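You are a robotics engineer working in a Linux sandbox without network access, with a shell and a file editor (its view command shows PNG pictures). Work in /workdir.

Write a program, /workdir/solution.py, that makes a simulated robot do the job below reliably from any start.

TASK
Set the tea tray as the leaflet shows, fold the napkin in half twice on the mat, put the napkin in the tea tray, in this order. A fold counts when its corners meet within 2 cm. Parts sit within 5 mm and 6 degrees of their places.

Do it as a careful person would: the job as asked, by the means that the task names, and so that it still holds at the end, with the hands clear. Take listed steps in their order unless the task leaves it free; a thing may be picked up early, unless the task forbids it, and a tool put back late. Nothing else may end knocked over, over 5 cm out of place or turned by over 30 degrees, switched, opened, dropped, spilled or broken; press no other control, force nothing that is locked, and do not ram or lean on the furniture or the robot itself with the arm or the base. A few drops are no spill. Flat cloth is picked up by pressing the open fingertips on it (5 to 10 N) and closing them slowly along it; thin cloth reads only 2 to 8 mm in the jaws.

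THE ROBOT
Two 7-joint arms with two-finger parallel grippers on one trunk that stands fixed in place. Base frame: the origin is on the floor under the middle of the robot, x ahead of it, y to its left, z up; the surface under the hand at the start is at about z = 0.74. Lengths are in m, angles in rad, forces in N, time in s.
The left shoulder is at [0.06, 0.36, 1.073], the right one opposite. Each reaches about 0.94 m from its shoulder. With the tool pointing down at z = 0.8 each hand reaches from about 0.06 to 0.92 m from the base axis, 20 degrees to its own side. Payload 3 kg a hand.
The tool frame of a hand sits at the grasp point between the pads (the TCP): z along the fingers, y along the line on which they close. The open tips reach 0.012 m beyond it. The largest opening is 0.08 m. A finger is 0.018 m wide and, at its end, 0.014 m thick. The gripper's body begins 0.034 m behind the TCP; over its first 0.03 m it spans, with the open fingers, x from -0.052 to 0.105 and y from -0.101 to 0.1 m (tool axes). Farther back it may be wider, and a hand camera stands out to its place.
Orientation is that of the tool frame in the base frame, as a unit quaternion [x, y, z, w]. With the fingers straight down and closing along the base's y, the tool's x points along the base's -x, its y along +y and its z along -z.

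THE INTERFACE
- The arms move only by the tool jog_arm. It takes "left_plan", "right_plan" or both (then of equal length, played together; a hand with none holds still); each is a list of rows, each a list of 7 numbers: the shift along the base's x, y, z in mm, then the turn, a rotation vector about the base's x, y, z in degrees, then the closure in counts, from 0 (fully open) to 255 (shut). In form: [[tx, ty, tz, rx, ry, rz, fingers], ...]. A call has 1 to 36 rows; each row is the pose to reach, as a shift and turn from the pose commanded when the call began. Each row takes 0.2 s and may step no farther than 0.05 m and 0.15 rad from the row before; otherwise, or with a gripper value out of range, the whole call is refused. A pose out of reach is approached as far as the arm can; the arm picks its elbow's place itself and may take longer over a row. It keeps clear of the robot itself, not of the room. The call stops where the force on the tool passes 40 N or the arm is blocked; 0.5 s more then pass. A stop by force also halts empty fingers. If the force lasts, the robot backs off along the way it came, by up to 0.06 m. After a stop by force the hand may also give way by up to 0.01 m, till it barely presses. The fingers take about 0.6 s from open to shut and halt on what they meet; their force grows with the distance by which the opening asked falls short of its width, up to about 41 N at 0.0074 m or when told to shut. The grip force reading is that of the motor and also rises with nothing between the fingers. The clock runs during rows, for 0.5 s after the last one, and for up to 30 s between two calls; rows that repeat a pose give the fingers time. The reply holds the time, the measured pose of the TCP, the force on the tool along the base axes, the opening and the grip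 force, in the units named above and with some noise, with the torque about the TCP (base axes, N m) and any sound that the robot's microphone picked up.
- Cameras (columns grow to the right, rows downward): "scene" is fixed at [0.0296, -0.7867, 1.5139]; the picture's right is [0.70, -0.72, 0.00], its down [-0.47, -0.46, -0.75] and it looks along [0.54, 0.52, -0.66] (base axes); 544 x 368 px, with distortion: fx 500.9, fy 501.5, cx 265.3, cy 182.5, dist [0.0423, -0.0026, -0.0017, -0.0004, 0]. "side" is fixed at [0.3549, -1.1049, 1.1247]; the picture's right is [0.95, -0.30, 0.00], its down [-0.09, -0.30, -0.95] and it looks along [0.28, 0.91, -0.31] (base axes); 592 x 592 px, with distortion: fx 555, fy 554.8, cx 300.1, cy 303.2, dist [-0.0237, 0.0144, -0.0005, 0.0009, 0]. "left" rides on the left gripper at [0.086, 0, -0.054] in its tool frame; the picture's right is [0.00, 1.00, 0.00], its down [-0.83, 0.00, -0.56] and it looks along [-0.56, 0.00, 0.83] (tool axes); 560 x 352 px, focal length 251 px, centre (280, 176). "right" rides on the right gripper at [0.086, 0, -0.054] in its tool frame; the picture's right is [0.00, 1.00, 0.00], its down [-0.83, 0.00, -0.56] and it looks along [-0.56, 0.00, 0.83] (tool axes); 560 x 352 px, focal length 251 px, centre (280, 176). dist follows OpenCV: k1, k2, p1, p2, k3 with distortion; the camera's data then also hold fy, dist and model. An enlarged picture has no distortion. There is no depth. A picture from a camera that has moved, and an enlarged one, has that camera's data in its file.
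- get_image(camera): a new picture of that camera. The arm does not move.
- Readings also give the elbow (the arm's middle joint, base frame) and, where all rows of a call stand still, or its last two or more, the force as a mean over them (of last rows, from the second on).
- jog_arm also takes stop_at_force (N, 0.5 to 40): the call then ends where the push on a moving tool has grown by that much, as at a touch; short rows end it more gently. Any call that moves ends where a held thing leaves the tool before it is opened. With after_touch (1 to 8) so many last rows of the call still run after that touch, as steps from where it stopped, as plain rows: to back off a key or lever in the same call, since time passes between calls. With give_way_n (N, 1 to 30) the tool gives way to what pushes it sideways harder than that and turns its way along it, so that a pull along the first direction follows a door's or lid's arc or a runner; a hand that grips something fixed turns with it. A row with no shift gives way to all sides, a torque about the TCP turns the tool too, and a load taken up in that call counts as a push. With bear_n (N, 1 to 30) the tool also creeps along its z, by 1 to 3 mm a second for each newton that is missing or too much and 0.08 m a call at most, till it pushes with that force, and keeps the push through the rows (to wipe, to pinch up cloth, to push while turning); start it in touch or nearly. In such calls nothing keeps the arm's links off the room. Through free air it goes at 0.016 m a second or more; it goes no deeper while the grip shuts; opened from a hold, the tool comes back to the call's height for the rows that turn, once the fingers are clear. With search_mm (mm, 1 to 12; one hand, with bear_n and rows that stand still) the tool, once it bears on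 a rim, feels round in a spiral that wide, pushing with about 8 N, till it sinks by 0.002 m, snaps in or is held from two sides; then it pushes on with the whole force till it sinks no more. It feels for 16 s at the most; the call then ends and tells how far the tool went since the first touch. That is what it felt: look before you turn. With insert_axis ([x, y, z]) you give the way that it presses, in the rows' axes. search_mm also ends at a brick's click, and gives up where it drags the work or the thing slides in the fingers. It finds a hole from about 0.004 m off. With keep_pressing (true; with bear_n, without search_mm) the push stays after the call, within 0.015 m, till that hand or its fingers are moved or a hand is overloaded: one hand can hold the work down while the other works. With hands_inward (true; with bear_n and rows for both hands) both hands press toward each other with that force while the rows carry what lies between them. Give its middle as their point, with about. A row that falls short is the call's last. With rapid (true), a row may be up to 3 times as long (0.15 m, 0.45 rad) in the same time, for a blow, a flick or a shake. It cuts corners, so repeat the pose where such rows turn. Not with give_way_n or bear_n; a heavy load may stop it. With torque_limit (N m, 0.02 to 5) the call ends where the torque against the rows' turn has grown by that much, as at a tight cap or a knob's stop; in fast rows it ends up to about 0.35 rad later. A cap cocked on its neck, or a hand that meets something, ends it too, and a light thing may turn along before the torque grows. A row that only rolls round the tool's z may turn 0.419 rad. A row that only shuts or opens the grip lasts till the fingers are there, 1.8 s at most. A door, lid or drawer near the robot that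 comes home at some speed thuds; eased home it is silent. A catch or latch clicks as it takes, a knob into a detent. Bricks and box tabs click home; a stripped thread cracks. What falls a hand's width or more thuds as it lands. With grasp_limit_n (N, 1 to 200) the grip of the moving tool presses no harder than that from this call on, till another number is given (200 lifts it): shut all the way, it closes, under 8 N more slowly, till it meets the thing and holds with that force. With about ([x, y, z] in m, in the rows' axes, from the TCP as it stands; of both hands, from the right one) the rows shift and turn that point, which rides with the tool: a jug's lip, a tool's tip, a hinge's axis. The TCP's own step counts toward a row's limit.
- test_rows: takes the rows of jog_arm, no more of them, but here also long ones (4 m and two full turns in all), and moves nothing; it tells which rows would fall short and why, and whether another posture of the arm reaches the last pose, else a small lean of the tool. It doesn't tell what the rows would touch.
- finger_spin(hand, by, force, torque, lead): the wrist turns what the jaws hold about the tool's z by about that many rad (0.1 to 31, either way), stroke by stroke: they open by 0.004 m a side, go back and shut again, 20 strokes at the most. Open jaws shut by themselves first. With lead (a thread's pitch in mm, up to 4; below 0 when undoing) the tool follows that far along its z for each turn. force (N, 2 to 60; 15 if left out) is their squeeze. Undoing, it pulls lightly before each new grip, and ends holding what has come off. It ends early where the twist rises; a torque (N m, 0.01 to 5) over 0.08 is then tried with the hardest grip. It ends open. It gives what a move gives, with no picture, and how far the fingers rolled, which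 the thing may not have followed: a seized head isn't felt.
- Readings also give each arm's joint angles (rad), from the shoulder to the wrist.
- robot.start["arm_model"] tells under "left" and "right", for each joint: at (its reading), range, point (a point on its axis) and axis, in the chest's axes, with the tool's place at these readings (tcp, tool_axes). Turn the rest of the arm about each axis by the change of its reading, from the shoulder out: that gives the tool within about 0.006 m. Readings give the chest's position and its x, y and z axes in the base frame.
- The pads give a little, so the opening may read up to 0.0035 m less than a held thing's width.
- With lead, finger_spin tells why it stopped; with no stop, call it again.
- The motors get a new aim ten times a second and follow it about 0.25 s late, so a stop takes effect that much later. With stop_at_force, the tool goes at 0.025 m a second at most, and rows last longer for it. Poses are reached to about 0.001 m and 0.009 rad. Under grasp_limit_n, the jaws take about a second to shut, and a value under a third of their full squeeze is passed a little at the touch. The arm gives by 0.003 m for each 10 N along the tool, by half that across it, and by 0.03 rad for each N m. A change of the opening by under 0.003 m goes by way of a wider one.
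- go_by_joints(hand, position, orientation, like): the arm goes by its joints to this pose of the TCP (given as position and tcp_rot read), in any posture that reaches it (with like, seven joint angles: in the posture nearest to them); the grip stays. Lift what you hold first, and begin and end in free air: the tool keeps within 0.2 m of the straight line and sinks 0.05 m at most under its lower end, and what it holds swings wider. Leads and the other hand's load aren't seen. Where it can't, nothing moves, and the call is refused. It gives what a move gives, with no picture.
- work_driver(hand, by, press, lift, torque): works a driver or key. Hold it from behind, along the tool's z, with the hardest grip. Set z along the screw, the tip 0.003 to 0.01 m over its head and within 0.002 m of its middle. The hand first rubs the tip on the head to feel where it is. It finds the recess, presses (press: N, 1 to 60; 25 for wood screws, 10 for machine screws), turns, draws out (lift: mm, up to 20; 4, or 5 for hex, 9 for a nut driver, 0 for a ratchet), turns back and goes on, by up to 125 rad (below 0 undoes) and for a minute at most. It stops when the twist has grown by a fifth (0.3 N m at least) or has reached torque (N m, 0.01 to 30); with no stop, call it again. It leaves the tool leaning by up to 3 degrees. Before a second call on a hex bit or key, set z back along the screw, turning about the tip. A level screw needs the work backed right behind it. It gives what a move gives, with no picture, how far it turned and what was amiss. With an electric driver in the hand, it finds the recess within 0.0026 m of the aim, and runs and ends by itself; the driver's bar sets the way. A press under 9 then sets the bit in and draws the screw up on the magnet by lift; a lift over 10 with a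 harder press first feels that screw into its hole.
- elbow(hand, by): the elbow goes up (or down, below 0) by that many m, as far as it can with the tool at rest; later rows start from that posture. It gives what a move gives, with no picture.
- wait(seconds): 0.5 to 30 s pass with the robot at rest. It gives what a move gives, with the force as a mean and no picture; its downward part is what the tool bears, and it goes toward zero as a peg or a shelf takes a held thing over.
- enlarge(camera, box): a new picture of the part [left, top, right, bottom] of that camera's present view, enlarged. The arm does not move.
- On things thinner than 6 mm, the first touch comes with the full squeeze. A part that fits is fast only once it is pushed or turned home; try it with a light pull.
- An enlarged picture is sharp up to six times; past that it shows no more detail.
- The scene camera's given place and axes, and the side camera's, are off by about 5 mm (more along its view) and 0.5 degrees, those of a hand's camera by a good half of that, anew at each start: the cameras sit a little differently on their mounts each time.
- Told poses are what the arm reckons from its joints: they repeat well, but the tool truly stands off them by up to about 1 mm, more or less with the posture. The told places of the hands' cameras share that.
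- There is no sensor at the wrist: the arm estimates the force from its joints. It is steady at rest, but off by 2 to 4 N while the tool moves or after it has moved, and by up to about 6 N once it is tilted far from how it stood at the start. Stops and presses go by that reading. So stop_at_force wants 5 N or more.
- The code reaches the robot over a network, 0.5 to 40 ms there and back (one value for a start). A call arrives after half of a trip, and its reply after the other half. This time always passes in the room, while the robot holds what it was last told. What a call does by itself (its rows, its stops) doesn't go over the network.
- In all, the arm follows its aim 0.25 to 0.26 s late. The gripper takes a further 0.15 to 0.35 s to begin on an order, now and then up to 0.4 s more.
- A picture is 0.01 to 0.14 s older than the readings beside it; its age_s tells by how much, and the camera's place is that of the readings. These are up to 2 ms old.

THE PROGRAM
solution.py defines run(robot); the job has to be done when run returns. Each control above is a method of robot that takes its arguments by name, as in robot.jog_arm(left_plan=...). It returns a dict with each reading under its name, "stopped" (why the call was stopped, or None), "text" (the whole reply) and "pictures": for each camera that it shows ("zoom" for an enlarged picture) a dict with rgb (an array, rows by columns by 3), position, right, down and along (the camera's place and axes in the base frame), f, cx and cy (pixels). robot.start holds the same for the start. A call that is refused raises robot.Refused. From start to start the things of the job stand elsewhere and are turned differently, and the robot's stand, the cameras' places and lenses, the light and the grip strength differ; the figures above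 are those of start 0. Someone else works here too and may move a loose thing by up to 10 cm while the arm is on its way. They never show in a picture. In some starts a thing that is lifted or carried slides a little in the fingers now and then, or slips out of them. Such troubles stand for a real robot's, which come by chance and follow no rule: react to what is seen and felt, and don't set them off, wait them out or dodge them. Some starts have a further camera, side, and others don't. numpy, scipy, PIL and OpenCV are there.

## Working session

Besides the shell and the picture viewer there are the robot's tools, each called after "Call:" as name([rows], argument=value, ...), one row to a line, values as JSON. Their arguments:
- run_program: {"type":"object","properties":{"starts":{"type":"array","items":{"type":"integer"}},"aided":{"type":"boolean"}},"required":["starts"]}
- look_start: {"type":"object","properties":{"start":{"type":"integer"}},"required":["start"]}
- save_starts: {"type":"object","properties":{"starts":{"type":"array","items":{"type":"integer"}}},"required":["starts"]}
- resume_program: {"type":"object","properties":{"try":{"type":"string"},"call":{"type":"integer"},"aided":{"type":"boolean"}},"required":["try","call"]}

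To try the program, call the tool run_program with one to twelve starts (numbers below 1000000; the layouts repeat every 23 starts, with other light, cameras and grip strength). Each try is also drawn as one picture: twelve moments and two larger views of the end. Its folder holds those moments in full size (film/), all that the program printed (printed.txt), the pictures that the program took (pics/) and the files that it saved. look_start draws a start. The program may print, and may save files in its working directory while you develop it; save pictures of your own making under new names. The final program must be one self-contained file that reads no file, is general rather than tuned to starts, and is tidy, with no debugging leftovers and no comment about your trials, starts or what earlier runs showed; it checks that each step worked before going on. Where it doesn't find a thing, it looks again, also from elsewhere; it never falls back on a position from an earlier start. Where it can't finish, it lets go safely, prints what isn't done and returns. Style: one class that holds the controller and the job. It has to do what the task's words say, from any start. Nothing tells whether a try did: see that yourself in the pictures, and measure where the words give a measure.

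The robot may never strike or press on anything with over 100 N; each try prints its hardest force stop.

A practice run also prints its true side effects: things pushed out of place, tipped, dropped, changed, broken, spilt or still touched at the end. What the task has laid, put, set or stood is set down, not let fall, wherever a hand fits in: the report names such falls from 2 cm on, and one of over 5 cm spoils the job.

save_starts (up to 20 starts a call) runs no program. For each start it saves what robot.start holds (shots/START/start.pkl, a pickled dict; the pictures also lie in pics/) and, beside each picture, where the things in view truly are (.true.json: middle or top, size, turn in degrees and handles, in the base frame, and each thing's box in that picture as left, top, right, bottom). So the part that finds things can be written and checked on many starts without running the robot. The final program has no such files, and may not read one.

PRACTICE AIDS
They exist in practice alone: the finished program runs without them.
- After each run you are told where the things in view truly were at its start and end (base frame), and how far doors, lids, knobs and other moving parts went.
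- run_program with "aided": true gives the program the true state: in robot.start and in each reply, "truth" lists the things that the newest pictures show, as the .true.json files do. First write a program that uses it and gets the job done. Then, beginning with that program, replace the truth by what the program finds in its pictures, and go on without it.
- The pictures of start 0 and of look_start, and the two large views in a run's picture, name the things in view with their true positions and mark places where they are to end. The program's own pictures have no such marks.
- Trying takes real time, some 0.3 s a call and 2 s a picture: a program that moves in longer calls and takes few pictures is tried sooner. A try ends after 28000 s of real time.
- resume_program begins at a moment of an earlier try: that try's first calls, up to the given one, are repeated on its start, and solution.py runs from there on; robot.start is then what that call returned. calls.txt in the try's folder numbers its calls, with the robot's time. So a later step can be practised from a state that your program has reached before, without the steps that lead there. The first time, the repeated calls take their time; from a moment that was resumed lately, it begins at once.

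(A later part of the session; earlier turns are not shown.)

Call:
run_program(starts=[0,1,3,5,10,11,13,15,16,17,19,20], aided=true)

```text
start 0: the program ran to its end; ended at 56 s after 38 calls; force stops 0; side effects: none; picture: runs/042_start0/film.png
truly, at the start (base frame, m): tea tray middle [0.597, -0.429, 0.751], turned 28.0 degrees; tea caddy middle [0.768, 0.355, 0.776], turned -107.0 degrees; sugar tin middle [0.587, 0.372, 0.767], turned 173.0 degrees; milk powder tin middle [0.488, 0.379, 0.765], turned 177.0 degrees; enamel cup middle [0.672, 0.409, 0.771], turned 69.0 degrees; napkin middle [0.58, 0.03, 0.762], its own corners [[0.534, 0.124, 0.744], [0.552, 0.016, 0.744], [0.627, 0.014, 0.773], [0.614, 0.112, 0.747]], 24% lying open; mat top [0.57, 0.045, 0.743], turned -90.0 degrees; tea tray top [0.564, -0.446, 0.746], turned 28.0 degrees; tea tray leaflet middle [0.925, -0.056, 0.873], turned -87.0 degrees
truly, at the end (base frame, m): tea tray middle [0.597, -0.429, 0.751], turned 28.0 degrees; tea caddy middle [0.768, 0.355, 0.776], turned -107.0 degrees; sugar tin middle [0.587, 0.372, 0.767], turned 173.0 degrees; milk powder tin middle [0.488, 0.379, 0.765], turned 177.0 degrees; enamel cup middle [0.672, 0.409, 0.771], turned 69.0 degrees; napkin middle [0.58, 0.03, 0.762], its own corners [[0.534, 0.124, 0.744], [0.552, 0.016, 0.744], [0.627, 0.014, 0.773], [0.614, 0.112, 0.747]], 24% lying open; mat top [0.57, 0.045, 0.743], turned -90.0 degrees; tea tray top [0.564, -0.446, 0.746], turned 28.0 degrees; tea tray leaflet middle [0.925, -0.056, 0.873], turned -87.0 degrees

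start 1: the program ran to its end; ended at 53 s after 38 calls; force stops 0; side effects: none; picture: runs/042_start1/film.png
truly, at the start (base frame, m): tea tray middle [0.684, 0.454, 0.751], turned -78.0 degrees; tea caddy middle [0.867, -0.374, 0.776], turned -127.0 degrees; sugar tin middle [0.777, -0.448, 0.767], turned 17.0 degrees; milk powder tin middle [0.691, -0.345, 0.765], turned 46.0 degrees; enamel cup middle [0.564, -0.432, 0.771], turned 130.0 degrees; napkin middle [0.728, -0.033, 0.761], its own corners [[0.774, -0.114, 0.745], [0.736, -0.011, 0.744], [0.603, 0.085, 0.745], [0.727, -0.104, 0.744]], 29% lying open; mat top [0.73, -0.045, 0.743], turned 90.0 degrees; tea tray top [0.676, 0.492, 0.746], turned -78.0 degrees; tea tray leaflet middle [0.378, 0.017, 0.873], turned 91.0 degrees
truly, at the end (base frame, m): tea tray middle [0.684, 0.454, 0.751], turned -78.0 degrees; tea caddy middle [0.867, -0.374, 0.776], turned -127.0 degrees; sugar tin middle [0.777, -0.448, 0.767], turned 17.0 degrees; milk powder tin middle [0.691, -0.345, 0.765], turned 46.0 degrees; enamel cup middle [0.564, -0.432, 0.771], turned 130.0 degrees; napkin middle [0.728, -0.033, 0.761], its own corners [[0.774, -0.114, 0.745], [0.736, -0.011, 0.744], [0.603, 0.085, 0.745], [0.727, -0.104, 0.744]], 29% lying open; mat top [0.73, -0.045, 0.743], turned 90.0 degrees; tea tray top [0.676, 0.492, 0.746], turned -78.0 degrees; tea tray leaflet middle [0.378, 0.017, 0.873], turned 91.0 degrees

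start 3: the program crashed; ended at 26 s after 24 calls; force stops 0; side effects: pressed on wallx- with the arm or base; picture: runs/042_start3/film.png
truly, at the start (base frame, m): tea tray middle [0.44, -0.398, 0.751], turned 165.0 degrees; tea caddy middle [0.376, 0.415, 0.776], turned 141.0 degrees; sugar tin middle [0.282, 0.432, 0.767], turned -170.0 degrees; milk powder tin middle [0.479, 0.425, 0.765], turned -119.0 degrees; enamel cup middle [0.625, 0.362, 0.771], turned 33.0 degrees; napkin middle [0.421, 0.071, 0.76], its own corners [[0.376, 0.168, 0.772], [0.395, 0.063, 0.744], [0.468, 0.043, 0.774], [0.491, 0.142, 0.744]], 24% lying open; tea tray top [0.477, -0.408, 0.746], turned 165.0 degrees; tea tray leaflet middle [0.74, 0.064, 0.873], turned -95.0 degrees
truly, at the end (base frame, m): tea tray middle [0.44, -0.398, 0.751], turned 165.0 degrees; tea caddy middle [0.376, 0.415, 0.776], turned 141.0 degrees; sugar tin middle [0.282, 0.432, 0.767], turned -170.0 degrees; milk powder tin middle [0.479, 0.425, 0.765], turned -119.0 degrees; enamel cup middle [0.625, 0.362, 0.771], turned 33.0 degrees; napkin middle [0.421, 0.071, 0.76], its own corners [[0.376, 0.168, 0.772], [0.395, 0.063, 0.744], [0.468, 0.043, 0.774], [0.491, 0.142, 0.744]], 24% lying open; mat top [0.42, 0.095, 0.743], turned -90.0 degrees; tea tray top [0.477, -0.408, 0.746], turned 165.0 degrees
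stopped in row 2 (left hand): the arm was blocked (forearm on something outside); the commanded pose is now the measured one
Traceback (most recent call last):
  File "solution.py", line 49, in run
    s.move({ts:[pose(pk-[.03,0],.95-.025*k,-30*k*SIDE[ts])],o:[pose(t-[.04,0],.93)]}); s.shot('t2',*HANDS)
    ~~~~~~^^^^^^^^^^^^^^^^^^^^^^^^^^^^^^^^^^^^^^^^^^^^^^^^^^^^^^^^^^^^^^^^^^^^^^^^^^^
  File "solution.py", line 27, in move
    r=s.call('jog_arm',**plans,**kw)
  File "solution.py", line 15, in call
    r=getattr(s.robot,name)(**kw); s.now.update(r); return r
Refused: row 1 steps farther than a row can; nothing moved

start 5: the program ran to its end; ended at 55 s after 38 calls; force stops 0; side effects: none; picture: runs/042_start5/film.png
truly, at the start (base frame, m): tea tray middle [0.637, 0.391, 0.751], turned 179.0 degrees; tea caddy middle [0.519, -0.362, 0.776], turned -153.0 degrees; sugar tin middle [0.727, -0.33, 0.767], turned 19.0 degrees; milk powder tin middle [0.916, -0.387, 0.765], turned 103.0 degrees; enamel cup middle [0.696, -0.436, 0.771], turned 84.0 degrees; napkin middle [0.742, -0.022, 0.762], its own corners [[0.837, -0.035, 0.748], [0.761, 0.011, 0.743], [0.693, 0.004, 0.777], [0.753, -0.072, 0.744]], 25% lying open; tea tray top [0.675, 0.391, 0.746], turned 179.0 degrees; tea tray leaflet middle [0.393, -0.007, 0.873], turned 98.0 degrees
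truly, at the end (base frame, m): tea tray middle [0.637, 0.391, 0.751], turned 179.0 degrees; tea caddy middle [0.519, -0.362, 0.776], turned -153.0 degrees; sugar tin middle [0.727, -0.33, 0.767], turned 19.0 degrees; milk powder tin middle [0.916, -0.387, 0.765], turned 103.0 degrees; enamel cup middle [0.696, -0.436, 0.771], turned 84.0 degrees; napkin middle [0.742, -0.022, 0.762], its own corners [[0.837, -0.035, 0.748], [0.761, 0.011, 0.743], [0.693, 0.004, 0.777], [0.753, -0.072, 0.744]], 25% lying open; tea tray top [0.675, 0.391, 0.746], turned 179.0 degrees; tea tray leaflet middle [0.393, -0.007, 0.873], turned 98.0 degrees

start 10: the program ran to its end; ended at 58 s after 38 calls; force stops 0; side effects: none; picture: runs/042_start10/film.png
truly, at the start (base frame, m): tea tray middle [0.68, -0.398, 0.751], turned -83.0 degrees; tea caddy middle [0.859, 0.368, 0.776], turned 49.0 degrees; sugar tin middle [0.7, 0.322, 0.767], turned 26.0 degrees; milk powder tin middle [0.553, 0.413, 0.765], turned 97.0 degrees; enamel cup middle [0.709, 0.435, 0.771], turned 96.0 degrees; napkin middle [0.694, 0.019, 0.763], its own corners [[0.615, 0.078, 0.753], [0.672, -0.026, 0.744], [0.82, -0.076, 0.745], [0.682, 0.105, 0.745]], 29% lying open; mat top [0.67, 0.045, 0.743], turned -90.0 degrees; tea tray top [0.676, -0.36, 0.746], turned -83.0 degrees; tea tray leaflet middle [0.998, -0.202, 0.873], turned -94.0 degrees
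truly, at the end (base frame, m): tea tray middle [0.68, -0.398, 0.751], turned -83.0 degrees; tea caddy middle [0.859, 0.368, 0.776], turned 49.0 degrees; sugar tin middle [0.7, 0.322, 0.767], turned 26.0 degrees; milk powder tin middle [0.553, 0.413, 0.765], turned 97.0 degrees; enamel cup middle [0.709, 0.435, 0.771], turned 96.0 degrees; napkin middle [0.694, 0.019, 0.763], its own corners [[0.615, 0.078, 0.753], [0.672, -0.026, 0.744], [0.82, -0.076, 0.745], [0.682, 0.105, 0.745]], 29% lying open; tea tray top [0.676, -0.36, 0.746], turned -83.0 degrees

start 11: the program crashed; ended at 46 s after 36 calls; force stops 0; side effects: none; picture: runs/042_start11/film.png
truly, at the start (base frame, m): tea tray middle [0.548, -0.404, 0.751], turned 172.0 degrees; tea caddy middle [0.77, 0.335, 0.776], turned -170.0 degrees; sugar tin middle [0.45, 0.493, 0.767], turned 98.0 degrees; milk powder tin middle [0.386, 0.396, 0.765], turned -17.0 degrees; enamel cup middle [0.546, 0.462, 0.771], turned 140.0 degrees; napkin middle [0.504, 0.121, 0.762], its own corners [[0.453, 0.215, 0.744], [0.474, 0.104, 0.744], [0.527, 0.075, 0.791], [0.548, 0.222, 0.744]], 27% lying open; mat top [0.52, 0.095, 0.743], turned -90.0 degrees; tea tray top [0.586, -0.41, 0.746], turned 172.0 degrees; tea tray leaflet middle [0.874, 0.035, 0.873], turned -88.0 degrees
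truly, at the end (base frame, m): tea tray middle [0.548, -0.404, 0.751], turned 172.0 degrees; tea caddy middle [0.77, 0.335, 0.776], turned -170.0 degrees; sugar tin middle [0.45, 0.493, 0.767], turned 98.0 degrees; milk powder tin middle [0.386, 0.396, 0.765], turned -17.0 degrees; enamel cup middle [0.546, 0.462, 0.771], turned 140.0 degrees; napkin middle [0.504, 0.121, 0.762], its own corners [[0.453, 0.215, 0.744], [0.474, 0.104, 0.744], [0.527, 0.075, 0.791], [0.548, 0.222, 0.744]], 27% lying open; mat top [0.52, 0.095, 0.743], turned -90.0 degrees; tea tray top [0.586, -0.41, 0.746], turned 172.0 degrees
stopped in row 6 (left hand): the arm was blocked (forearm on something outside); the commanded pose is now the measured one
Traceback (most recent call last):
  File "solution.py", line 53, in run
    s.move({'left':[pose(*q)]})
    ~~~~~~^^^^^^^^^^^^^^^^^^^^^
  File "solution.py", line 27, in move
    r=s.call('jog_arm',**plans,**kw)
  File "solution.py", line 15, in call
    r=getattr(s.robot,name)(**kw); s.now.update(r); return r
Refused: row 1 steps farther than a row can; nothing moved

start 13: the program ran to its end; ended at 54 s after 38 calls; force stops 0; side effects: none; picture: runs/042_start13/film.png
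truly, at the start (base frame, m): tea tray middle [0.761, 0.34, 0.751], turned -158.0 degrees; tea caddy middle [0.482, -0.402, 0.776], turned 44.0 degrees; sugar tin middle [0.798, -0.507, 0.767], turned 0.0 degrees; milk powder tin middle [0.89, -0.506, 0.765], turned 136.0 degrees; enamel cup middle [0.669, -0.447, 0.771], turned 129.0 degrees; napkin middle [0.8, -0.156, 0.761], its own corners [[0.921, -0.18, 0.749], [0.84, -0.112, 0.743], [0.739, -0.152, 0.797], [0.819, -0.285, 0.744]], 29% lying open; mat top [0.78, -0.145, 0.743], turned 90.0 degrees; tea tray top [0.796, 0.354, 0.746], turned -158.0 degrees; tea tray leaflet middle [0.439, 0.02, 0.873], turned 88.0 degrees
truly, at the end (base frame, m): tea tray middle [0.761, 0.34, 0.751], turned -158.0 degrees; tea caddy middle [0.482, -0.402, 0.776], turned 44.0 degrees; sugar tin middle [0.798, -0.507, 0.767], turned 0.0 degrees; milk powder tin middle [0.89, -0.506, 0.765], turned 136.0 degrees; enamel cup middle [0.669, -0.447, 0.771], turned 129.0 degrees; napkin middle [0.8, -0.156, 0.761], its own corners [[0.921, -0.18, 0.749], [0.84, -0.112, 0.743], [0.739, -0.152, 0.797], [0.819, -0.285, 0.744]], 29% lying open; mat top [0.78, -0.145, 0.743], turned 90.0 degrees; tea tray top [0.796, 0.354, 0.746], turned -158.0 degrees; tea tray leaflet middle [0.439, 0.02, 0.873], turned 88.0 degrees

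start 15: the program ran to its end; ended at 55 s after 38 calls; force stops 1, the hardest at 40 N; side effects: none; picture: runs/042_start15/film.png
truly, at the start (base frame, m): tea tray middle [0.613, -0.407, 0.751], turned 161.0 degrees; tea caddy middle [0.832, 0.212, 0.776], turned 48.0 degrees; sugar tin middle [0.476, 0.47, 0.767], turned 87.0 degrees; milk powder tin middle [0.41, 0.349, 0.765], turned -97.0 degrees; enamel cup middle [0.493, 0.38, 0.771], turned -169.0 degrees; napkin middle [0.537, 0.023, 0.762], its own corners [[0.48, 0.088, 0.744], [0.494, -0.015, 0.744], [0.633, -0.075, 0.744], [0.542, 0.106, 0.744]], 30% lying open; mat top [0.57, 0.045, 0.743], turned -90.0 degrees; tea tray top [0.649, -0.419, 0.746], turned 161.0 degrees; tea tray leaflet middle [0.912, -0.065, 0.873], turned -90.0 degrees
truly, at the end (base frame, m): tea tray middle [0.613, -0.407, 0.751], turned 161.0 degrees; tea caddy middle [0.832, 0.212, 0.776], turned 48.0 degrees; sugar tin middle [0.476, 0.47, 0.767], turned 87.0 degrees; milk powder tin middle [0.41, 0.349, 0.765], turned -97.0 degrees; enamel cup middle [0.493, 0.38, 0.771], turned -169.0 degrees; napkin middle [0.537, 0.023, 0.762], its own corners [[0.48, 0.088, 0.744], [0.494, -0.015, 0.744], [0.633, -0.075, 0.744], [0.542, 0.106, 0.744]], 30% lying open; mat top [0.57, 0.045, 0.743], turned -90.0 degrees; tea tray top [0.649, -0.419, 0.746], turned 161.0 degrees; tea tray leaflet middle [0.912, -0.065, 0.873], turned -90.0 degrees
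stopped in row 11 (left hand): the force on the tool passed its limit at 40 N (the readings are from after the stop); the commanded pose is now the measured one
stopped in row 6 (left hand): the arm was blocked (forearm on something outside); the commanded pose is now the measured one

start 16: the program ran to its end; ended at 53 s after 38 calls; force stops 0; side effects: none; picture: runs/042_start16/film.png
truly, at the start (base frame, m): tea tray middle [0.69, 0.423, 0.751], turned -111.0 degrees; tea caddy middle [0.543, -0.36, 0.776], turned -133.0 degrees; sugar tin middle [0.873, -0.379, 0.767], turned -111.0 degrees; milk powder tin middle [0.638, -0.333, 0.765], turned -53.0 degrees; enamel cup middle [0.726, -0.443, 0.771], turned 105.0 degrees; napkin middle [0.754, -0.08, 0.76], its own corners [[0.759, -0.162, 0.748], [0.778, -0.063, 0.743], [0.75, 0.057, 0.744], [0.673, -0.167, 0.744]], 31% lying open; mat top [0.73, -0.045, 0.743], turned 90.0 degrees; tea tray top [0.704, 0.458, 0.746], turned -111.0 degrees; tea tray leaflet middle [0.384, 0.138, 0.873], turned 88.0 degrees
truly, at the end (base frame, m): tea tray middle [0.69, 0.423, 0.751], turned -111.0 degrees; tea caddy middle [0.543, -0.36, 0.776], turned -133.0 degrees; sugar tin middle [0.873, -0.379, 0.767], turned -111.0 degrees; milk powder tin middle [0.638, -0.333, 0.765], turned -53.0 degrees; enamel cup middle [0.726, -0.443, 0.771], turned 105.0 degrees; napkin middle [0.754, -0.08, 0.76], its own corners [[0.759, -0.162, 0.748], [0.778, -0.063, 0.743], [0.75, 0.057, 0.744], [0.673, -0.167, 0.744]], 31% lying open; mat top [0.73, -0.045, 0.743], turned 90.0 degrees; tea tray top [0.704, 0.458, 0.746], turned -111.0 degrees; tea tray leaflet middle [0.384, 0.138, 0.873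], turned 88.0 degrees

start 17: the program crashed; ended at 27 s after 27 calls; force stops 1, the hardest at 40 N; side effects: none; picture: runs/042_start17/film.png
truly, at the start (base frame, m): tea tray middle [0.704, 0.314, 0.751], turned -9.0 degrees; tea caddy middle [0.462, -0.37, 0.776], turned 135.0 degrees; sugar tin middle [0.743, -0.543, 0.767], turned -50.0 degrees; milk powder tin middle [0.592, -0.551, 0.765], turned -152.0 degrees; enamel cup middle [0.798, -0.448, 0.771], turned -68.0 degrees; napkin middle [0.73, -0.151, 0.761], its own corners [[0.795, -0.237, 0.749], [0.752, -0.134, 0.744], [0.699, -0.1, 0.801], [0.698, -0.251, 0.744]], 28% lying open; mat top [0.73, -0.145, 0.743], turned 90.0 degrees; tea tray top [0.666, 0.32, 0.746], turned -9.0 degrees; tea tray leaflet middle [0.395, -0.072, 0.873], turned 83.0 degrees
truly, at the end (base frame, m): tea tray middle [0.704, 0.314, 0.751], turned -9.0 degrees; tea caddy middle [0.462, -0.37, 0.776], turned 135.0 degrees; sugar tin middle [0.743, -0.543, 0.767], turned -50.0 degrees; milk powder tin middle [0.592, -0.551, 0.765], turned -152.0 degrees; enamel cup middle [0.798, -0.448, 0.771], turned -68.0 degrees; napkin middle [0.73, -0.151, 0.761], its own corners [[0.795, -0.237, 0.749], [0.752, -0.134, 0.744], [0.699, -0.1, 0.801], [0.698, -0.251, 0.744]], 28% lying open; mat top [0.73, -0.145, 0.743], turned 90.0 degrees; tea tray top [0.666, 0.32, 0.746], turned -9.0 degrees
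stopped in row 5 (right hand): the force on the tool passed its limit at 40 N (the readings are from after the stop); the commanded pose is now the measured one
Traceback (most recent call last):
  File "solution.py", line 49, in run
    s.move({ts:[pose(pk-[.03,0],.95-.025*k,-30*k*SIDE[ts])],o:[pose(t-[.04,0],.93)]}); s.shot('t2',*HANDS)
    ~~~~~~^^^^^^^^^^^^^^^^^^^^^^^^^^^^^^^^^^^^^^^^^^^^^^^^^^^^^^^^^^^^^^^^^^^^^^^^^^^
  File "solution.py", line 27, in move
    r=s.call('jog_arm',**plans,**kw)
  File "solution.py", line 15, in call
    r=getattr(s.robot,name)(**kw); s.now.update(r); return r
Refused: row 1 steps farther than a row can; nothing moved

start 19: the program ran to its end; ended at 54 s after 38 calls; force stops 0; side effects: none; picture: runs/042_start19/film.png
truly, at the start (base frame, m): tea tray middle [0.695, 0.275, 0.751], turned -62.0 degrees; tea caddy middle [0.602, -0.6, 0.776], turned -168.0 degrees; sugar tin middle [0.632, -0.511, 0.767], turned -45.0 degrees; milk powder tin middle [0.77, -0.599, 0.765], turned -48.0 degrees; enamel cup middle [0.862, -0.587, 0.771], turned -15.0 degrees; napkin middle [0.73, -0.207, 0.76], its own corners [[0.764, -0.284, 0.745], [0.755, -0.18, 0.744], [0.682, -0.069, 0.744], [0.686, -0.287, 0.744]], 30% lying open; mat top [0.73, -0.195, 0.743], turned 90.0 degrees; tea tray top [0.678, 0.309, 0.746], turned -62.0 degrees; tea tray leaflet middle [0.373, -0.061, 0.873], turned 89.0 degrees
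truly, at the end (base frame, m): tea tray middle [0.695, 0.275, 0.751], turned -62.0 degrees; tea caddy middle [0.602, -0.6, 0.776], turned -168.0 degrees; sugar tin middle [0.632, -0.511, 0.767], turned -45.0 degrees; milk powder tin middle [0.77, -0.599, 0.765], turned -48.0 degrees; enamel cup middle [0.862, -0.587, 0.771], turned -15.0 degrees; napkin middle [0.73, -0.207, 0.76], its own corners [[0.764, -0.284, 0.745], [0.755, -0.18, 0.744], [0.682, -0.069, 0.744], [0.686, -0.287, 0.744]], 30% lying open; mat top [0.73, -0.195, 0.743], turned 90.0 degrees; tea tray top [0.678, 0.309, 0.746], turned -62.0 degrees; tea tray leaflet middle [0.373, -0.061, 0.873], turned 89.0 degrees

start 20: the program ran to its end; ended at 52 s after 38 calls; force stops 1, the hardest at 40 N; side effects: none; picture: runs/042_start20/film.png
truly, at the start (base frame, m): tea tray middle [0.715, 0.281, 0.751], turned 28.0 degrees; tea caddy middle [0.829, -0.496, 0.776], turned 180.0 degrees; sugar tin middle [0.895, -0.574, 0.767], turned -169.0 degrees; milk powder tin middle [0.754, -0.525, 0.765], turned 163.0 degrees; enamel cup middle [0.79, -0.62, 0.771], turned -112.0 degrees; napkin middle [0.724, -0.12, 0.761], its own corners [[0.758, -0.211, 0.76], [0.76, -0.106, 0.744], [0.712, 0.041, 0.744], [0.663, -0.187, 0.744]], 30% lying open; mat top [0.73, -0.195, 0.743], turned 90.0 degrees; tea tray top [0.682, 0.264, 0.746], turned 28.0 degrees; tea tray leaflet middle [0.366, -0.138, 0.873], turned 89.0 degrees
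truly, at the end (base frame, m): tea tray middle [0.715, 0.281, 0.751], turned 28.0 degrees; tea caddy middle [0.829, -0.496, 0.776], turned 180.0 degrees; sugar tin middle [0.895, -0.574, 0.767], turned -169.0 degrees; milk powder tin middle [0.754, -0.525, 0.765], turned 163.0 degrees; enamel cup middle [0.79, -0.62, 0.771], turned -112.0 degrees; napkin middle [0.724, -0.12, 0.761], its own corners [[0.758, -0.211, 0.76], [0.76, -0.106, 0.744], [0.712, 0.041, 0.744], [0.663, -0.187, 0.744]], 30% lying open; mat top [0.73, -0.195, 0.743], turned 90.0 degrees; tea tray top [0.682, 0.264, 0.746], turned 28.0 degrees; tea tray leaflet middle [0.366, -0.138, 0.873], turned 89.0 degrees
stopped in row 5 (right hand): the force on the tool passed its limit at 40 N (the readings are from after the stop); the commanded pose is now the measured one
```

```bash
cd /workdir; ls; ls dev; ls runs | tail -15; cat dev/k0.py
```

```text
__pycache__
dev
pics
runs
shots
solution.py
start0
a.png
b.png
base.py
f0.py
f1.py
f2.py
k0.py
mk.sh
mont.py
old
res.sh
rv.py
show.sh
t0.py
t1.py
039_start9
040_start9
041_start9
042_start0
042_start1
042_start10
042_start11
042_start13
042_start15
042_start16
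042_start17
042_start19
042_start20
042_start3
042_start5
import cv2, numpy as np, pickle
from scipy.spatial.transform import Rotation
HANDS=('left','right'); SIDE={'left':1,'right':-1}
def vec(*a): return np.array(a,float)
def unit(d): return vec(np.cos(np.radians(d)),np.sin(np.radians(d)))
def wrap(a,c=0,per=360): return (a-c+per/2)%per-per/2+c
def pose(xy,z,yaw=0,lean=(0,0),w=80): return vec(xy[0],xy[1],z,yaw,lean[0],lean[1],w)
def turn(q):
    q=np.atleast_2d(q); o=np.zeros(len(q))
    return Rotation.from_rotvec(np.c_[q[:,5],-q[:,4],o],degrees=True)*Rotation.from_rotvec(np.c_[o,o,q[:,3]],degrees=True)*Rotation.from_quat([0,1,0,0])
class K:
    def __init__(s,robot):
        s.robot=robot; s.now=dict(robot.start); s.aim={h:vec(*s.now[h+'_position'],0,0,0,80) for h in HANDS}; s.n=0; s.D=[]
    def call(s,name,**kw):
        r=getattr(s.robot,name)(**kw); s.now.update(r); return r
    def move(s,ways,speed=.2,**kw):
        keys={h:np.array([s.aim[h],*w]) for h,w in ways.items()}
        dur=np.max([np.maximum(np.linalg.norm(np.diff(k[:,:3],axis=0),axis=1)/speed,(np.abs(np.diff(k[:,3]))**2+np.linalg.norm(np.diff(k[:,4:6],axis=0),axis=1)**2)**.5/36) for k in keys.values()],0)+1e-3
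        T=np.r_[0,np.cumsum(dur)]; n=int(np.ceil(T[-1]/.2)); t=np.arange(1,n+1)/n*T[-1]
        rows={h:np.array([np.interp(t,T,c) for c in k.T]).T for h,k in keys.items()}
        for a in range(0,n,36):
            plans={}
            for h,r in rows.items():
                r=r[a:a+36]
                plans[h+'_plan']=np.c_[(r[:,:3]-s.now[h+'_position'])*1000,(turn(r)*Rotation.from_quat(s.now[h+'_tcp_rot']).inv()).as_rotvec(degrees=True),np.round(255*(1-r[:,6]/80))].tolist()
                s.aim[h]=r[-1]
            r=s.call('jog_arm',**plans,**kw)
            if r['stopped']: print(r['stopped'])
        s.D.append(('move',{h:s.aim[h].copy() for h in HANDS},{k:v for k,v in s.now.items() if k not in('pictures','truth')}))
    def shot(s,name,*cams):
        for c in cams:
            r=s.call('get_image',camera=c); s.D.append((name,c,r['pictures'][c],r.get('truth'),{k:v for k,v in s.now.items() if k not in('pictures','truth')}))
def run(robot):
    s=K(robot); T={t['name']+('T' if 'top' in t else ''):t for t in robot.start['truth']}
    s.D.append(('start',robot.start))
    s.move({h:[pose(s.aim[h],1.12),pose((.42,.30*SIDE[h]),1.2)] for h in HANDS}); s.shot('s1',*HANDS)
    for d in s.D[-2:]: T.update({t['name']+('T' if 'top' in t else ''):t for t in d[3]})
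    s.move({h:[pose((.52,.32*SIDE[h]),1.16,0,(-28,0))] for h in HANDS}); s.shot('s2',*HANDS,'scene')
    for d in s.D[-3:]: T.update({t['name']+('T' if 'top' in t else ''):t for t in d[3]})
    m=vec(*T['matT']['top'][:2]); c=vec(min(m[0],.68),m[1]*.5)
    s.move({h:[pose(c+[0,.17*SIDE[h]],1.08,-90*SIDE[h],(0,0))] for h in HANDS}); s.shot('c1',*HANDS)
    s.move({h:[pose(c+[0.03,.19*SIDE[h]],1.04,-180*SIDE[h],(15,0))] for h in HANDS}); s.shot('c2',*HANDS)
    ts='left' if T['tea tray']['centre'][1]>0 else 'right'; o='left' if ts=='right' else 'right'
    tr=vec(*T['tea tray']['centre'][:2]); pk=tr+.11*unit(T['tea tray']['yaw'])
    tins=[vec(*T[n]['centre'][:2]) for n in('tea caddy','sugar tin','milk powder tin','enamel cup')]
    s.move({h:[pose((.55,.33*SIDE[h]),1.1,0)] for h in HANDS})
    s.move({ts:[pose(tr-[.04,0],1.02,0,(-10,0))],o:[pose(np.mean(tins,0)-[.06,0],1.05,0,(-5,0))]}); s.shot('t1',*HANDS)
    for k,t in enumerate(tins):
        s.move({ts:[pose(pk-[.03,0],.95-.025*k,-30*k*SIDE[ts])],o:[pose(t-[.04,0],.93)]}); s.shot('t2',*HANDS)
    s.move({h:[pose((.55,.35*SIDE[h]),1.1,0)] for h in HANDS})
    if m[0]<.7:
        for q in([(.7,.14),.88,-90,(0,0)],[(.72,0),.88,-90,(10,-10)],[(.5,-.2),.9,-45,(10,-12)],[(.45,.1),1.22,-90,(0,0)],[(.3,.2),1.09,-90,(0,0)],[(.35,0),.86,-180,(0,-20)],[(.6,.2),.86,80,(0,0)]):
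            s.move({'left':[pose(*q)]})
    else:
        for q in([(.7,.14),1.0,-90,(0,0)],[(.7,.1),.88,-90,(0,0)],[(.72,0),.88,-90,(10,-10)],[(.76,.04),.88,-90,(20,-5)],[(.66,.1),1.22,-90,(30,-10)],[(.62,.0),.9,-180,(0,-20)],[(.65,.2),.9,80,(0,0)]):
            s.move({'left':[pose(*q)]})
    pickle.dump(s.D,open('D.pkl','wb'))
```

```bash
cd /workdir; cat dev/base.py; cat dev/show.sh dev/mont.py dev/rv.py
```

```text
import cv2, numpy as np, time
from scipy.spatial.transform import Rotation as Rot, Slerp
DOWN = Rot.from_quat([0,1,0,0])
SH={'left':np.array([.06,.36,1.073]),'right':np.array([.06,-.36,1.073])}
def V(*a): return np.array(a,float)
def ori(yaw=0,tilt=0,toward=0):
    t=np.radians(toward)
    return Rot.from_rotvec(np.radians(tilt)*V(np.sin(t),-np.cos(t),0))*Rot.from_euler('z',yaw,degrees=True)*DOWN
def proj(p,P):
    d=np.asarray(P)-p['position']; z=d@p['along']
    return np.stack([p['cx']+p['f']*(d@p['right'])/z,p['cy']+p.get('fy',p['f'])*(d@p['down'])/z],-1)
class B:
    def __init__(s,robot):
        s.r=robot; s.st=dict(robot.start); s.grip={h:255*(1-s.st[h+"_gripper_width"]/.0801) if s.st[h+"_gripper_width"]>.012 else 255 for h in SH}; s.n=0
        s.truth=robot.start.get('truth')
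    def upd(s,r):
        s.st.update(r)
        if r.get('truth'): s.truth=r['truth']
        return r
    def T(s,name):
        for t in s.truth:
            if t['name']==name: return t
    def pos(s,h): return V(*s.st[h+'_position'])
    def rot(s,h): return Rot.from_quat(s.st[h+'_tcp_rot'])
    def play(s,paths,**kw):
        n=len(next(iter(paths.values())))
        for a in range(0,n,36):
            args={}
            for h,path in paths.items():
                p0,r0=s.pos(h),s.rot(h)
                args[h+'_plan']=[[*((p-p0)*1000).tolist(),*np.degrees((r*r0.inv()).as_rotvec()).tolist(),int(np.clip(g,0,255))] for p,r,g in path[a:a+36]]
                s.grip[h]=path[a:a+36][-1][2]
            r=s.upd(s.r.jog_arm(**args,**kw))
            if r['stopped']:
                s.out('  stopped: '+(r['stopped'][:60] if 'as much as' in r['stopped'] else r['stopped'])); break
        return r
    def go(s,step=0.04,hold=0,**kw):
        ways={h:kw.pop(h) for h in('left','right') if h in kw}
        cur={h:(s.pos(h),s.rot(h),s.grip[h]) for h in ways}
        paths={h:[] for h in ways}
        for k in range(len(next(iter(ways.values())))):
            n=1; tg={}
            for h in ways:
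                w=list(ways[h][k])+[None]*2
                tg[h]=tuple(c if v is None else v for c,v in zip(cur[h],w[:3]))
                tg[h]=(V(*tg[h][0]),)+tg[h][1:]
                n=max(n,np.linalg.norm(tg[h][0]-cur[h][0])/step,(tg[h][1]*cur[h][1].inv()).magnitude()/0.13)
            n=int(np.ceil(n))
            for h in ways:
                rv=(tg[h][1]*cur[h][1].inv()).as_rotvec()
                for i in range(1,n+1):
                    f=i/n
                    paths[h].append((cur[h][0]+(tg[h][0]-cur[h][0])*f,Rot.from_rotvec(rv*f)*cur[h][1],tg[h][2]))
                cur[h]=tg[h]
        for h in ways: paths[h]+=[paths[h][-1]]*hold
        return s.play(paths,**kw)
    def fingers(s,h,g,rows=4,**kw):
        g0=s.grip[h]
        return s.play({h:[(s.pos(h),s.rot(h),g0+(g-g0)*(i+1)/rows) for i in range(rows)]},**kw)
    def pic(s,cam): return s.upd(s.r.get_image(camera=cam))['pictures'][cam]
    def zoom(s,cam,pts,pad=10):
        p=s.r.start["pictures"].get(cam) or s.pic(cam); s.r.start["pictures"][cam]=p
        if cam in SH:
            R=s.rot(cam); p=dict(p,position=s.pos(cam)+R.apply([.086,0,-.054]),right=R.apply([0,1,0]),down=R.apply([-.8264,0,-.5631]),along=R.apply([-.5631,0,.8264]))
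        q=proj(p,pts); H,W=p['rgb'].shape[:2]
        lo=np.maximum(q.min(0)-pad,0);hi=np.minimum(q.max(0)+pad,[W,H])
        return s.upd(s.r.enlarge(camera=cam,box=[int(v) for v in [*lo,*hi]]))['pictures']['zoom']
    def box(s,c,a,b=None,h=0):
        return [V(*c)+[i*a,j*(b or a),k*h] for i in(-1,1) for j in(-1,1) for k in (-1,1)]
    def save(s,p,name=''):
        im=cv2.cvtColor(np.ascontiguousarray(p['rgb']),cv2.COLOR_RGB2BGR)
        t=s.T('napkin') if s.truth else None
        if t:
            for i,q in enumerate(proj(p,t['own_corners'])):
                cv2.circle(im,(int(q[0]),int(q[1])),5,(0,255,0),1); cv2.putText(im,str(i),(int(q[0])+5,int(q[1])-5),0,.5,(0,255,0),1)
        cv2.imwrite(f'v{s.n:02d}_{name}.png',im); import pickle; pickle.dump((p,s.truth,{k:v for k,v in s.st.items() if k not in('pictures',)}),open(f'v{s.n:02d}_{name}.pkl','wb')); s.n+=1
    def log(s,m,h=None):
        t=s.T('napkin') if s.truth else None
        o=f"[{s.st['time']}] {m}"
        for x in ([h] if h else SH): o+=f" {x[0]}:{s.st[x+'_position']} F{s.st[x+'_force']} w{s.st[x+'_gripper_width']} g{s.st[x+'_finger_force']}"
        if t: o+=f"\n      corners {t['own_corners']} open {t['lies_open']} top {t['top_z']}"
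        s.out(o)
    def out(s,*o):
        open('log.txt','a').write(' '.join(map(str,o))+'\n')
    def pinch(s,h,p,R,width=40,force=6):
        g=int(255*(1-width/80))
        s.go(**{h:[((p[0],p[1],.84),R,g),((p[0],p[1],.765),)]})
        s.go(**{h:[((p[0],p[1],.745),)]},step=.005,stop_at_force=force)
        s.log('down',h)
        P,Q=s.pos(h),s.rot(h)
        s.play({h:[(P,Q,min(255,g+(255-g)*(i+1)/6)) for i in range(9)]},bear_n=force)
        s.log('pinched',h)
    def rect(s,p,c,half,z=.744,res=.001):
        xs=c[0]+half[0]-np.arange(int(2*half[0]/res))*res; ys=c[1]+half[1]-np.arange(int(2*half[1]/res))*res
        X,Y=np.meshgrid(xs,ys,indexing='ij'); q=proj(p,np.stack([X,Y,X*0+z],-1)).astype(np.float32)-.5
        return cv2.remap(np.ascontiguousarray(p['rgb']),q[...,0],q[...,1],cv2.INTER_LINEAR),X,Y
    def exposed(s,p,c):
        im,X,Y=s.rect(p,c,(.035,.035)); im=im.astype(float)
        m=(im[...,0]>im[...,2]*1.08+2); d=np.hypot(X-c[0],Y-c[1])<.035
        f=m[d].mean(); v=V((X-c[0])[m&d].mean(),(Y-c[1])[m&d].mean()) if f else V(1,0)
        return f,np.degrees(np.arctan2(v[1],v[0]))
    def corner(s,h,i,p,inset=.03,width=30,near=None):
        C=np.array(s.T('napkin')['own_corners']); f,a=s.exposed(p,C[i]); d=V(np.cos(np.radians(a)),np.sin(np.radians(a)))
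        yaw=wrap(a,near if near is not None else (-90 if h=='left' else 90),180)
        s.out('corner',i,f,a,yaw)
        s.go(**{h:[((C[i,0],C[i,1],.95),ori(yaw))]})
        for k in range(3):
            s.pinch(h,C[i,:2]+d*(inset+k*.008),ori(yaw),width=width+8*k)
            if s.st[h+'_gripper_width']>.0008: return True
            s.save(s.pic(h),'miss')
            s.go(**{h:[(s.pos(h)+[0,0,.05],)]})
def wrap(a,c,per=360): return (a-c+per/2)%per-per/2+c
def U(a): return V(np.cos(np.radians(a)),np.sin(np.radians(a)),0)
class B2(B):
    def C(s): return np.array(s.T('napkin')['own_corners'])
    def smooth(s,speed=.1,hold=0,**kw):
        ways={h:kw.pop(h) for h in('left','right') if h in kw}; K={}
        for h,w in ways.items():
            k=[(s.pos(h),s.rot(h),s.grip[h])]
            for x in w:
                x=list(x)+[None]*2; k.append(tuple(c if v is None else v for c,v in zip(k[-1],x[:3])))
            K[h]=k
        n=len(k)
        L=np.cumsum([0]+[max(max(np.linalg.norm(V(*K[h][i+1][0])-K[h][i][0]),(K[h][i+1][1]*K[h][i][1].inv()).magnitude()*speed/.42,1e-4) for h in K) for i in range(n-1)])
        N=int(np.ceil(L[-1]/speed/.2))+1; t=np.arange(1,N+1)/N; t=(t-np.sin(2*np.pi*t)/2/np.pi*.5)*L[-1]; t=np.minimum(t,L[-1])
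        paths={}
        for h,k in K.items():
            P=np.array([np.interp(t,L,[x[0][j] for x in k]) for j in range(3)]).T; R=Slerp(L,Rot.concatenate([x[1] for x in k]))(t); G=np.interp(t,L,[x[2] for x in k])
            paths[h]=[(P[i],R[i],G[i]) for i in range(N)]; paths[h]+=[paths[h][-1]]*hold
        return s.play(paths,**kw)
    def pin(s,h,p,R,width=44,force=6,shift=(0,0,0),rows=6):
        g=int(255*(1-width/80))
        s.go(**{h:[((p[0],p[1],max(.84,min(.9,s.pos(h)[2]))),R,g),((p[0],p[1],.767),)]})
        s.go(**{h:[((p[0],p[1],.745),)]},step=.005,stop_at_force=force)
        P,Q=s.pos(h),s.rot(h)
        s.play({h:[(P+V(*shift)*min(1,(i+1)/rows),Q,min(255,g+(255-g)*(i+1)/rows)) for i in range(rows+3)]},bear_n=force)
        s.log('pinched',h)
        return s.st[h+'_gripper_width']>.0008
class E(B2):
    m=V(.52,.095,.743)
    def look(s,name):
        m=s.m; b=s.pos('right')
        s.go(right=[((b[0],b[1],max(b[2],.95)),),((m[0]-.02,m[1]-.08,1.05),ori(0,-20,0),0)])
        p=s.zoom('right',s.box(m,.18,.25)); s.save(p,name); s.log(name,'right'); return p
    def park(s):
        a,b=s.pos('left'),s.pos('right')
        s.go(left=[(a+[0,0,.1],),((.5,.42,1.1),)],right=[(b+[0,0,.1],),(b+[0,0,.3],)])
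    def edge(s,A,Bc,w=36,along=.016,rim=.016):
        e=A-Bc; e[2]=0; e/=np.linalg.norm(e); nrm=V(-e[1],e[0],0); ang=np.degrees(np.arctan2(e[1],e[0]))-90
        if nrm@(V(*s.T('napkin')['centre'])-A)<0: nrm=-nrm
        s.go(right=[((.5,-.25,1.05),ori(90))],left=[((.5,.4,1.05),ori(-90))])
        for h,c,sg in(('left',A,1),('right',Bc,-1)):
            for ww in (w,w+8,w+16):
                q=c-e*sg*along+nrm*(ww/2000+rim)
                if s.pin(h,q,ori(ang-90*sg),ww,shift=nrm*ww/2000): break
                s.go(**{h:[(s.pos(h)+[0,0,.05],)]})
            s.save(s.pic(h),'grip')
        s.d=np.linalg.norm(s.pos('left')-s.pos('right'))/2
    def two(s,*w,**k): s.smooth(left=[((x,s.m[1]+s.d,z),ori(-90)) for x,z in w],right=[((x,s.m[1]-s.d,z),ori(90)) for x,z in w],**k)
    def unpin(s,shift,w=36,rows=5):
        g=255*(1-w/80)
        s.play({h:[(s.pos(h)+V(*shift)*min(1,(i+1)/rows),s.rot(h),255+(g-255)*min(1,(i+1)/rows)) for i in range(rows+2)] for h in SH})
#!/bin/bash
# show.sh cols scale glob : montage of last batch
cd /workdir; n=$(ls runs | tail -1 | cut -d_ -f1); date
python3 - "$@" <<P
import sys,glob; sys.path.insert(0,'dev')
from mont import *
fs=[f for d in sorted(glob.glob('runs/${n}_*'),key=lambda d:int(d.split('start')[1])) for f in sorted(sum([glob.glob(d+'/'+g) for g in sys.argv[3:]],[]))]
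ims=[cv2.imread(f) for f in fs]
ims=[cv2.resize(i,None,fx=min(560/i.shape[1],372/i.shape[0]),fy=min(560/i.shape[1],372/i.shape[0]),interpolation=cv2.INTER_AREA) for i in ims]
mont(ims,int(sys.argv[1]),'dev/a.png',float(sys.argv[2]),[f.split('start')[1][:-4] for f in fs])
P
import sys, cv2, numpy as np
def mont(ims, cols, out, scale=1.0, labels=None):
    ims=[cv2.imread(i) if isinstance(i,str) else i for i in ims]
    ims=[cv2.resize(i,None,fx=scale,fy=scale,interpolation=cv2.INTER_AREA if scale<1 else cv2.INTER_CUBIC) for i in ims]
    h=max(i.shape[0] for i in ims); w=max(i.shape[1] for i in ims)
    rows=(len(ims)+cols-1)//cols
    M=np.zeros((rows*h,cols*w,3),np.uint8)
    for k,i in enumerate(ims):
        if i.ndim==2: i=cv2.cvtColor(i,cv2.COLOR_GRAY2BGR)
        r,c=divmod(k,cols); M[r*h:r*h+i.shape[0],c*w:c*w+i.shape[1]]=i
        if labels: cv2.putText(M,str(labels[k]),(c*w+4,r*h+16),0,0.55,(0,255,255),2)
    cv2.imwrite(out,M)
if __name__=='__main__':
    out,cols,scale=sys.argv[1],int(sys.argv[2]),float(sys.argv[3])
    fs=sys.argv[4:]
    mont(fs,cols,out,scale,[f.split('/')[-1][:-4] for f in fs])
import pickle,cv2,numpy as np,sys
exec(open('dev/base.py').read())
def rv(f,half=.19,res=.0006,z=.748,pts=()):
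    p,t,st=pickle.load(open(f,'rb')); n=[x for x in t if x['name']=='napkin'][0]
    im,X,Y=B.rect(None,p,n['centre'],(half,half),z=z,res=res)
    im=cv2.cvtColor(im,cv2.COLOR_RGB2BGR)
    for i,c in enumerate(n['own_corners']+list(pts)):
        q=(int((Y[0,0]-c[1])/res),int((X[0,0]-c[0])/res)); cv2.circle(im,q,4,(0,255,0),1); cv2.putText(im,str(i),(q[0]+4,q[1]-4),0,.5,(0,255,0),1)
    return im
if __name__=='__main__':
    from mont import mont
    mont([rv(f) for f in sys.argv[3:]],int(sys.argv[1]),'dev/b.png',float(sys.argv[2]),[f[5:-4] for f in sys.argv[3:]])
```

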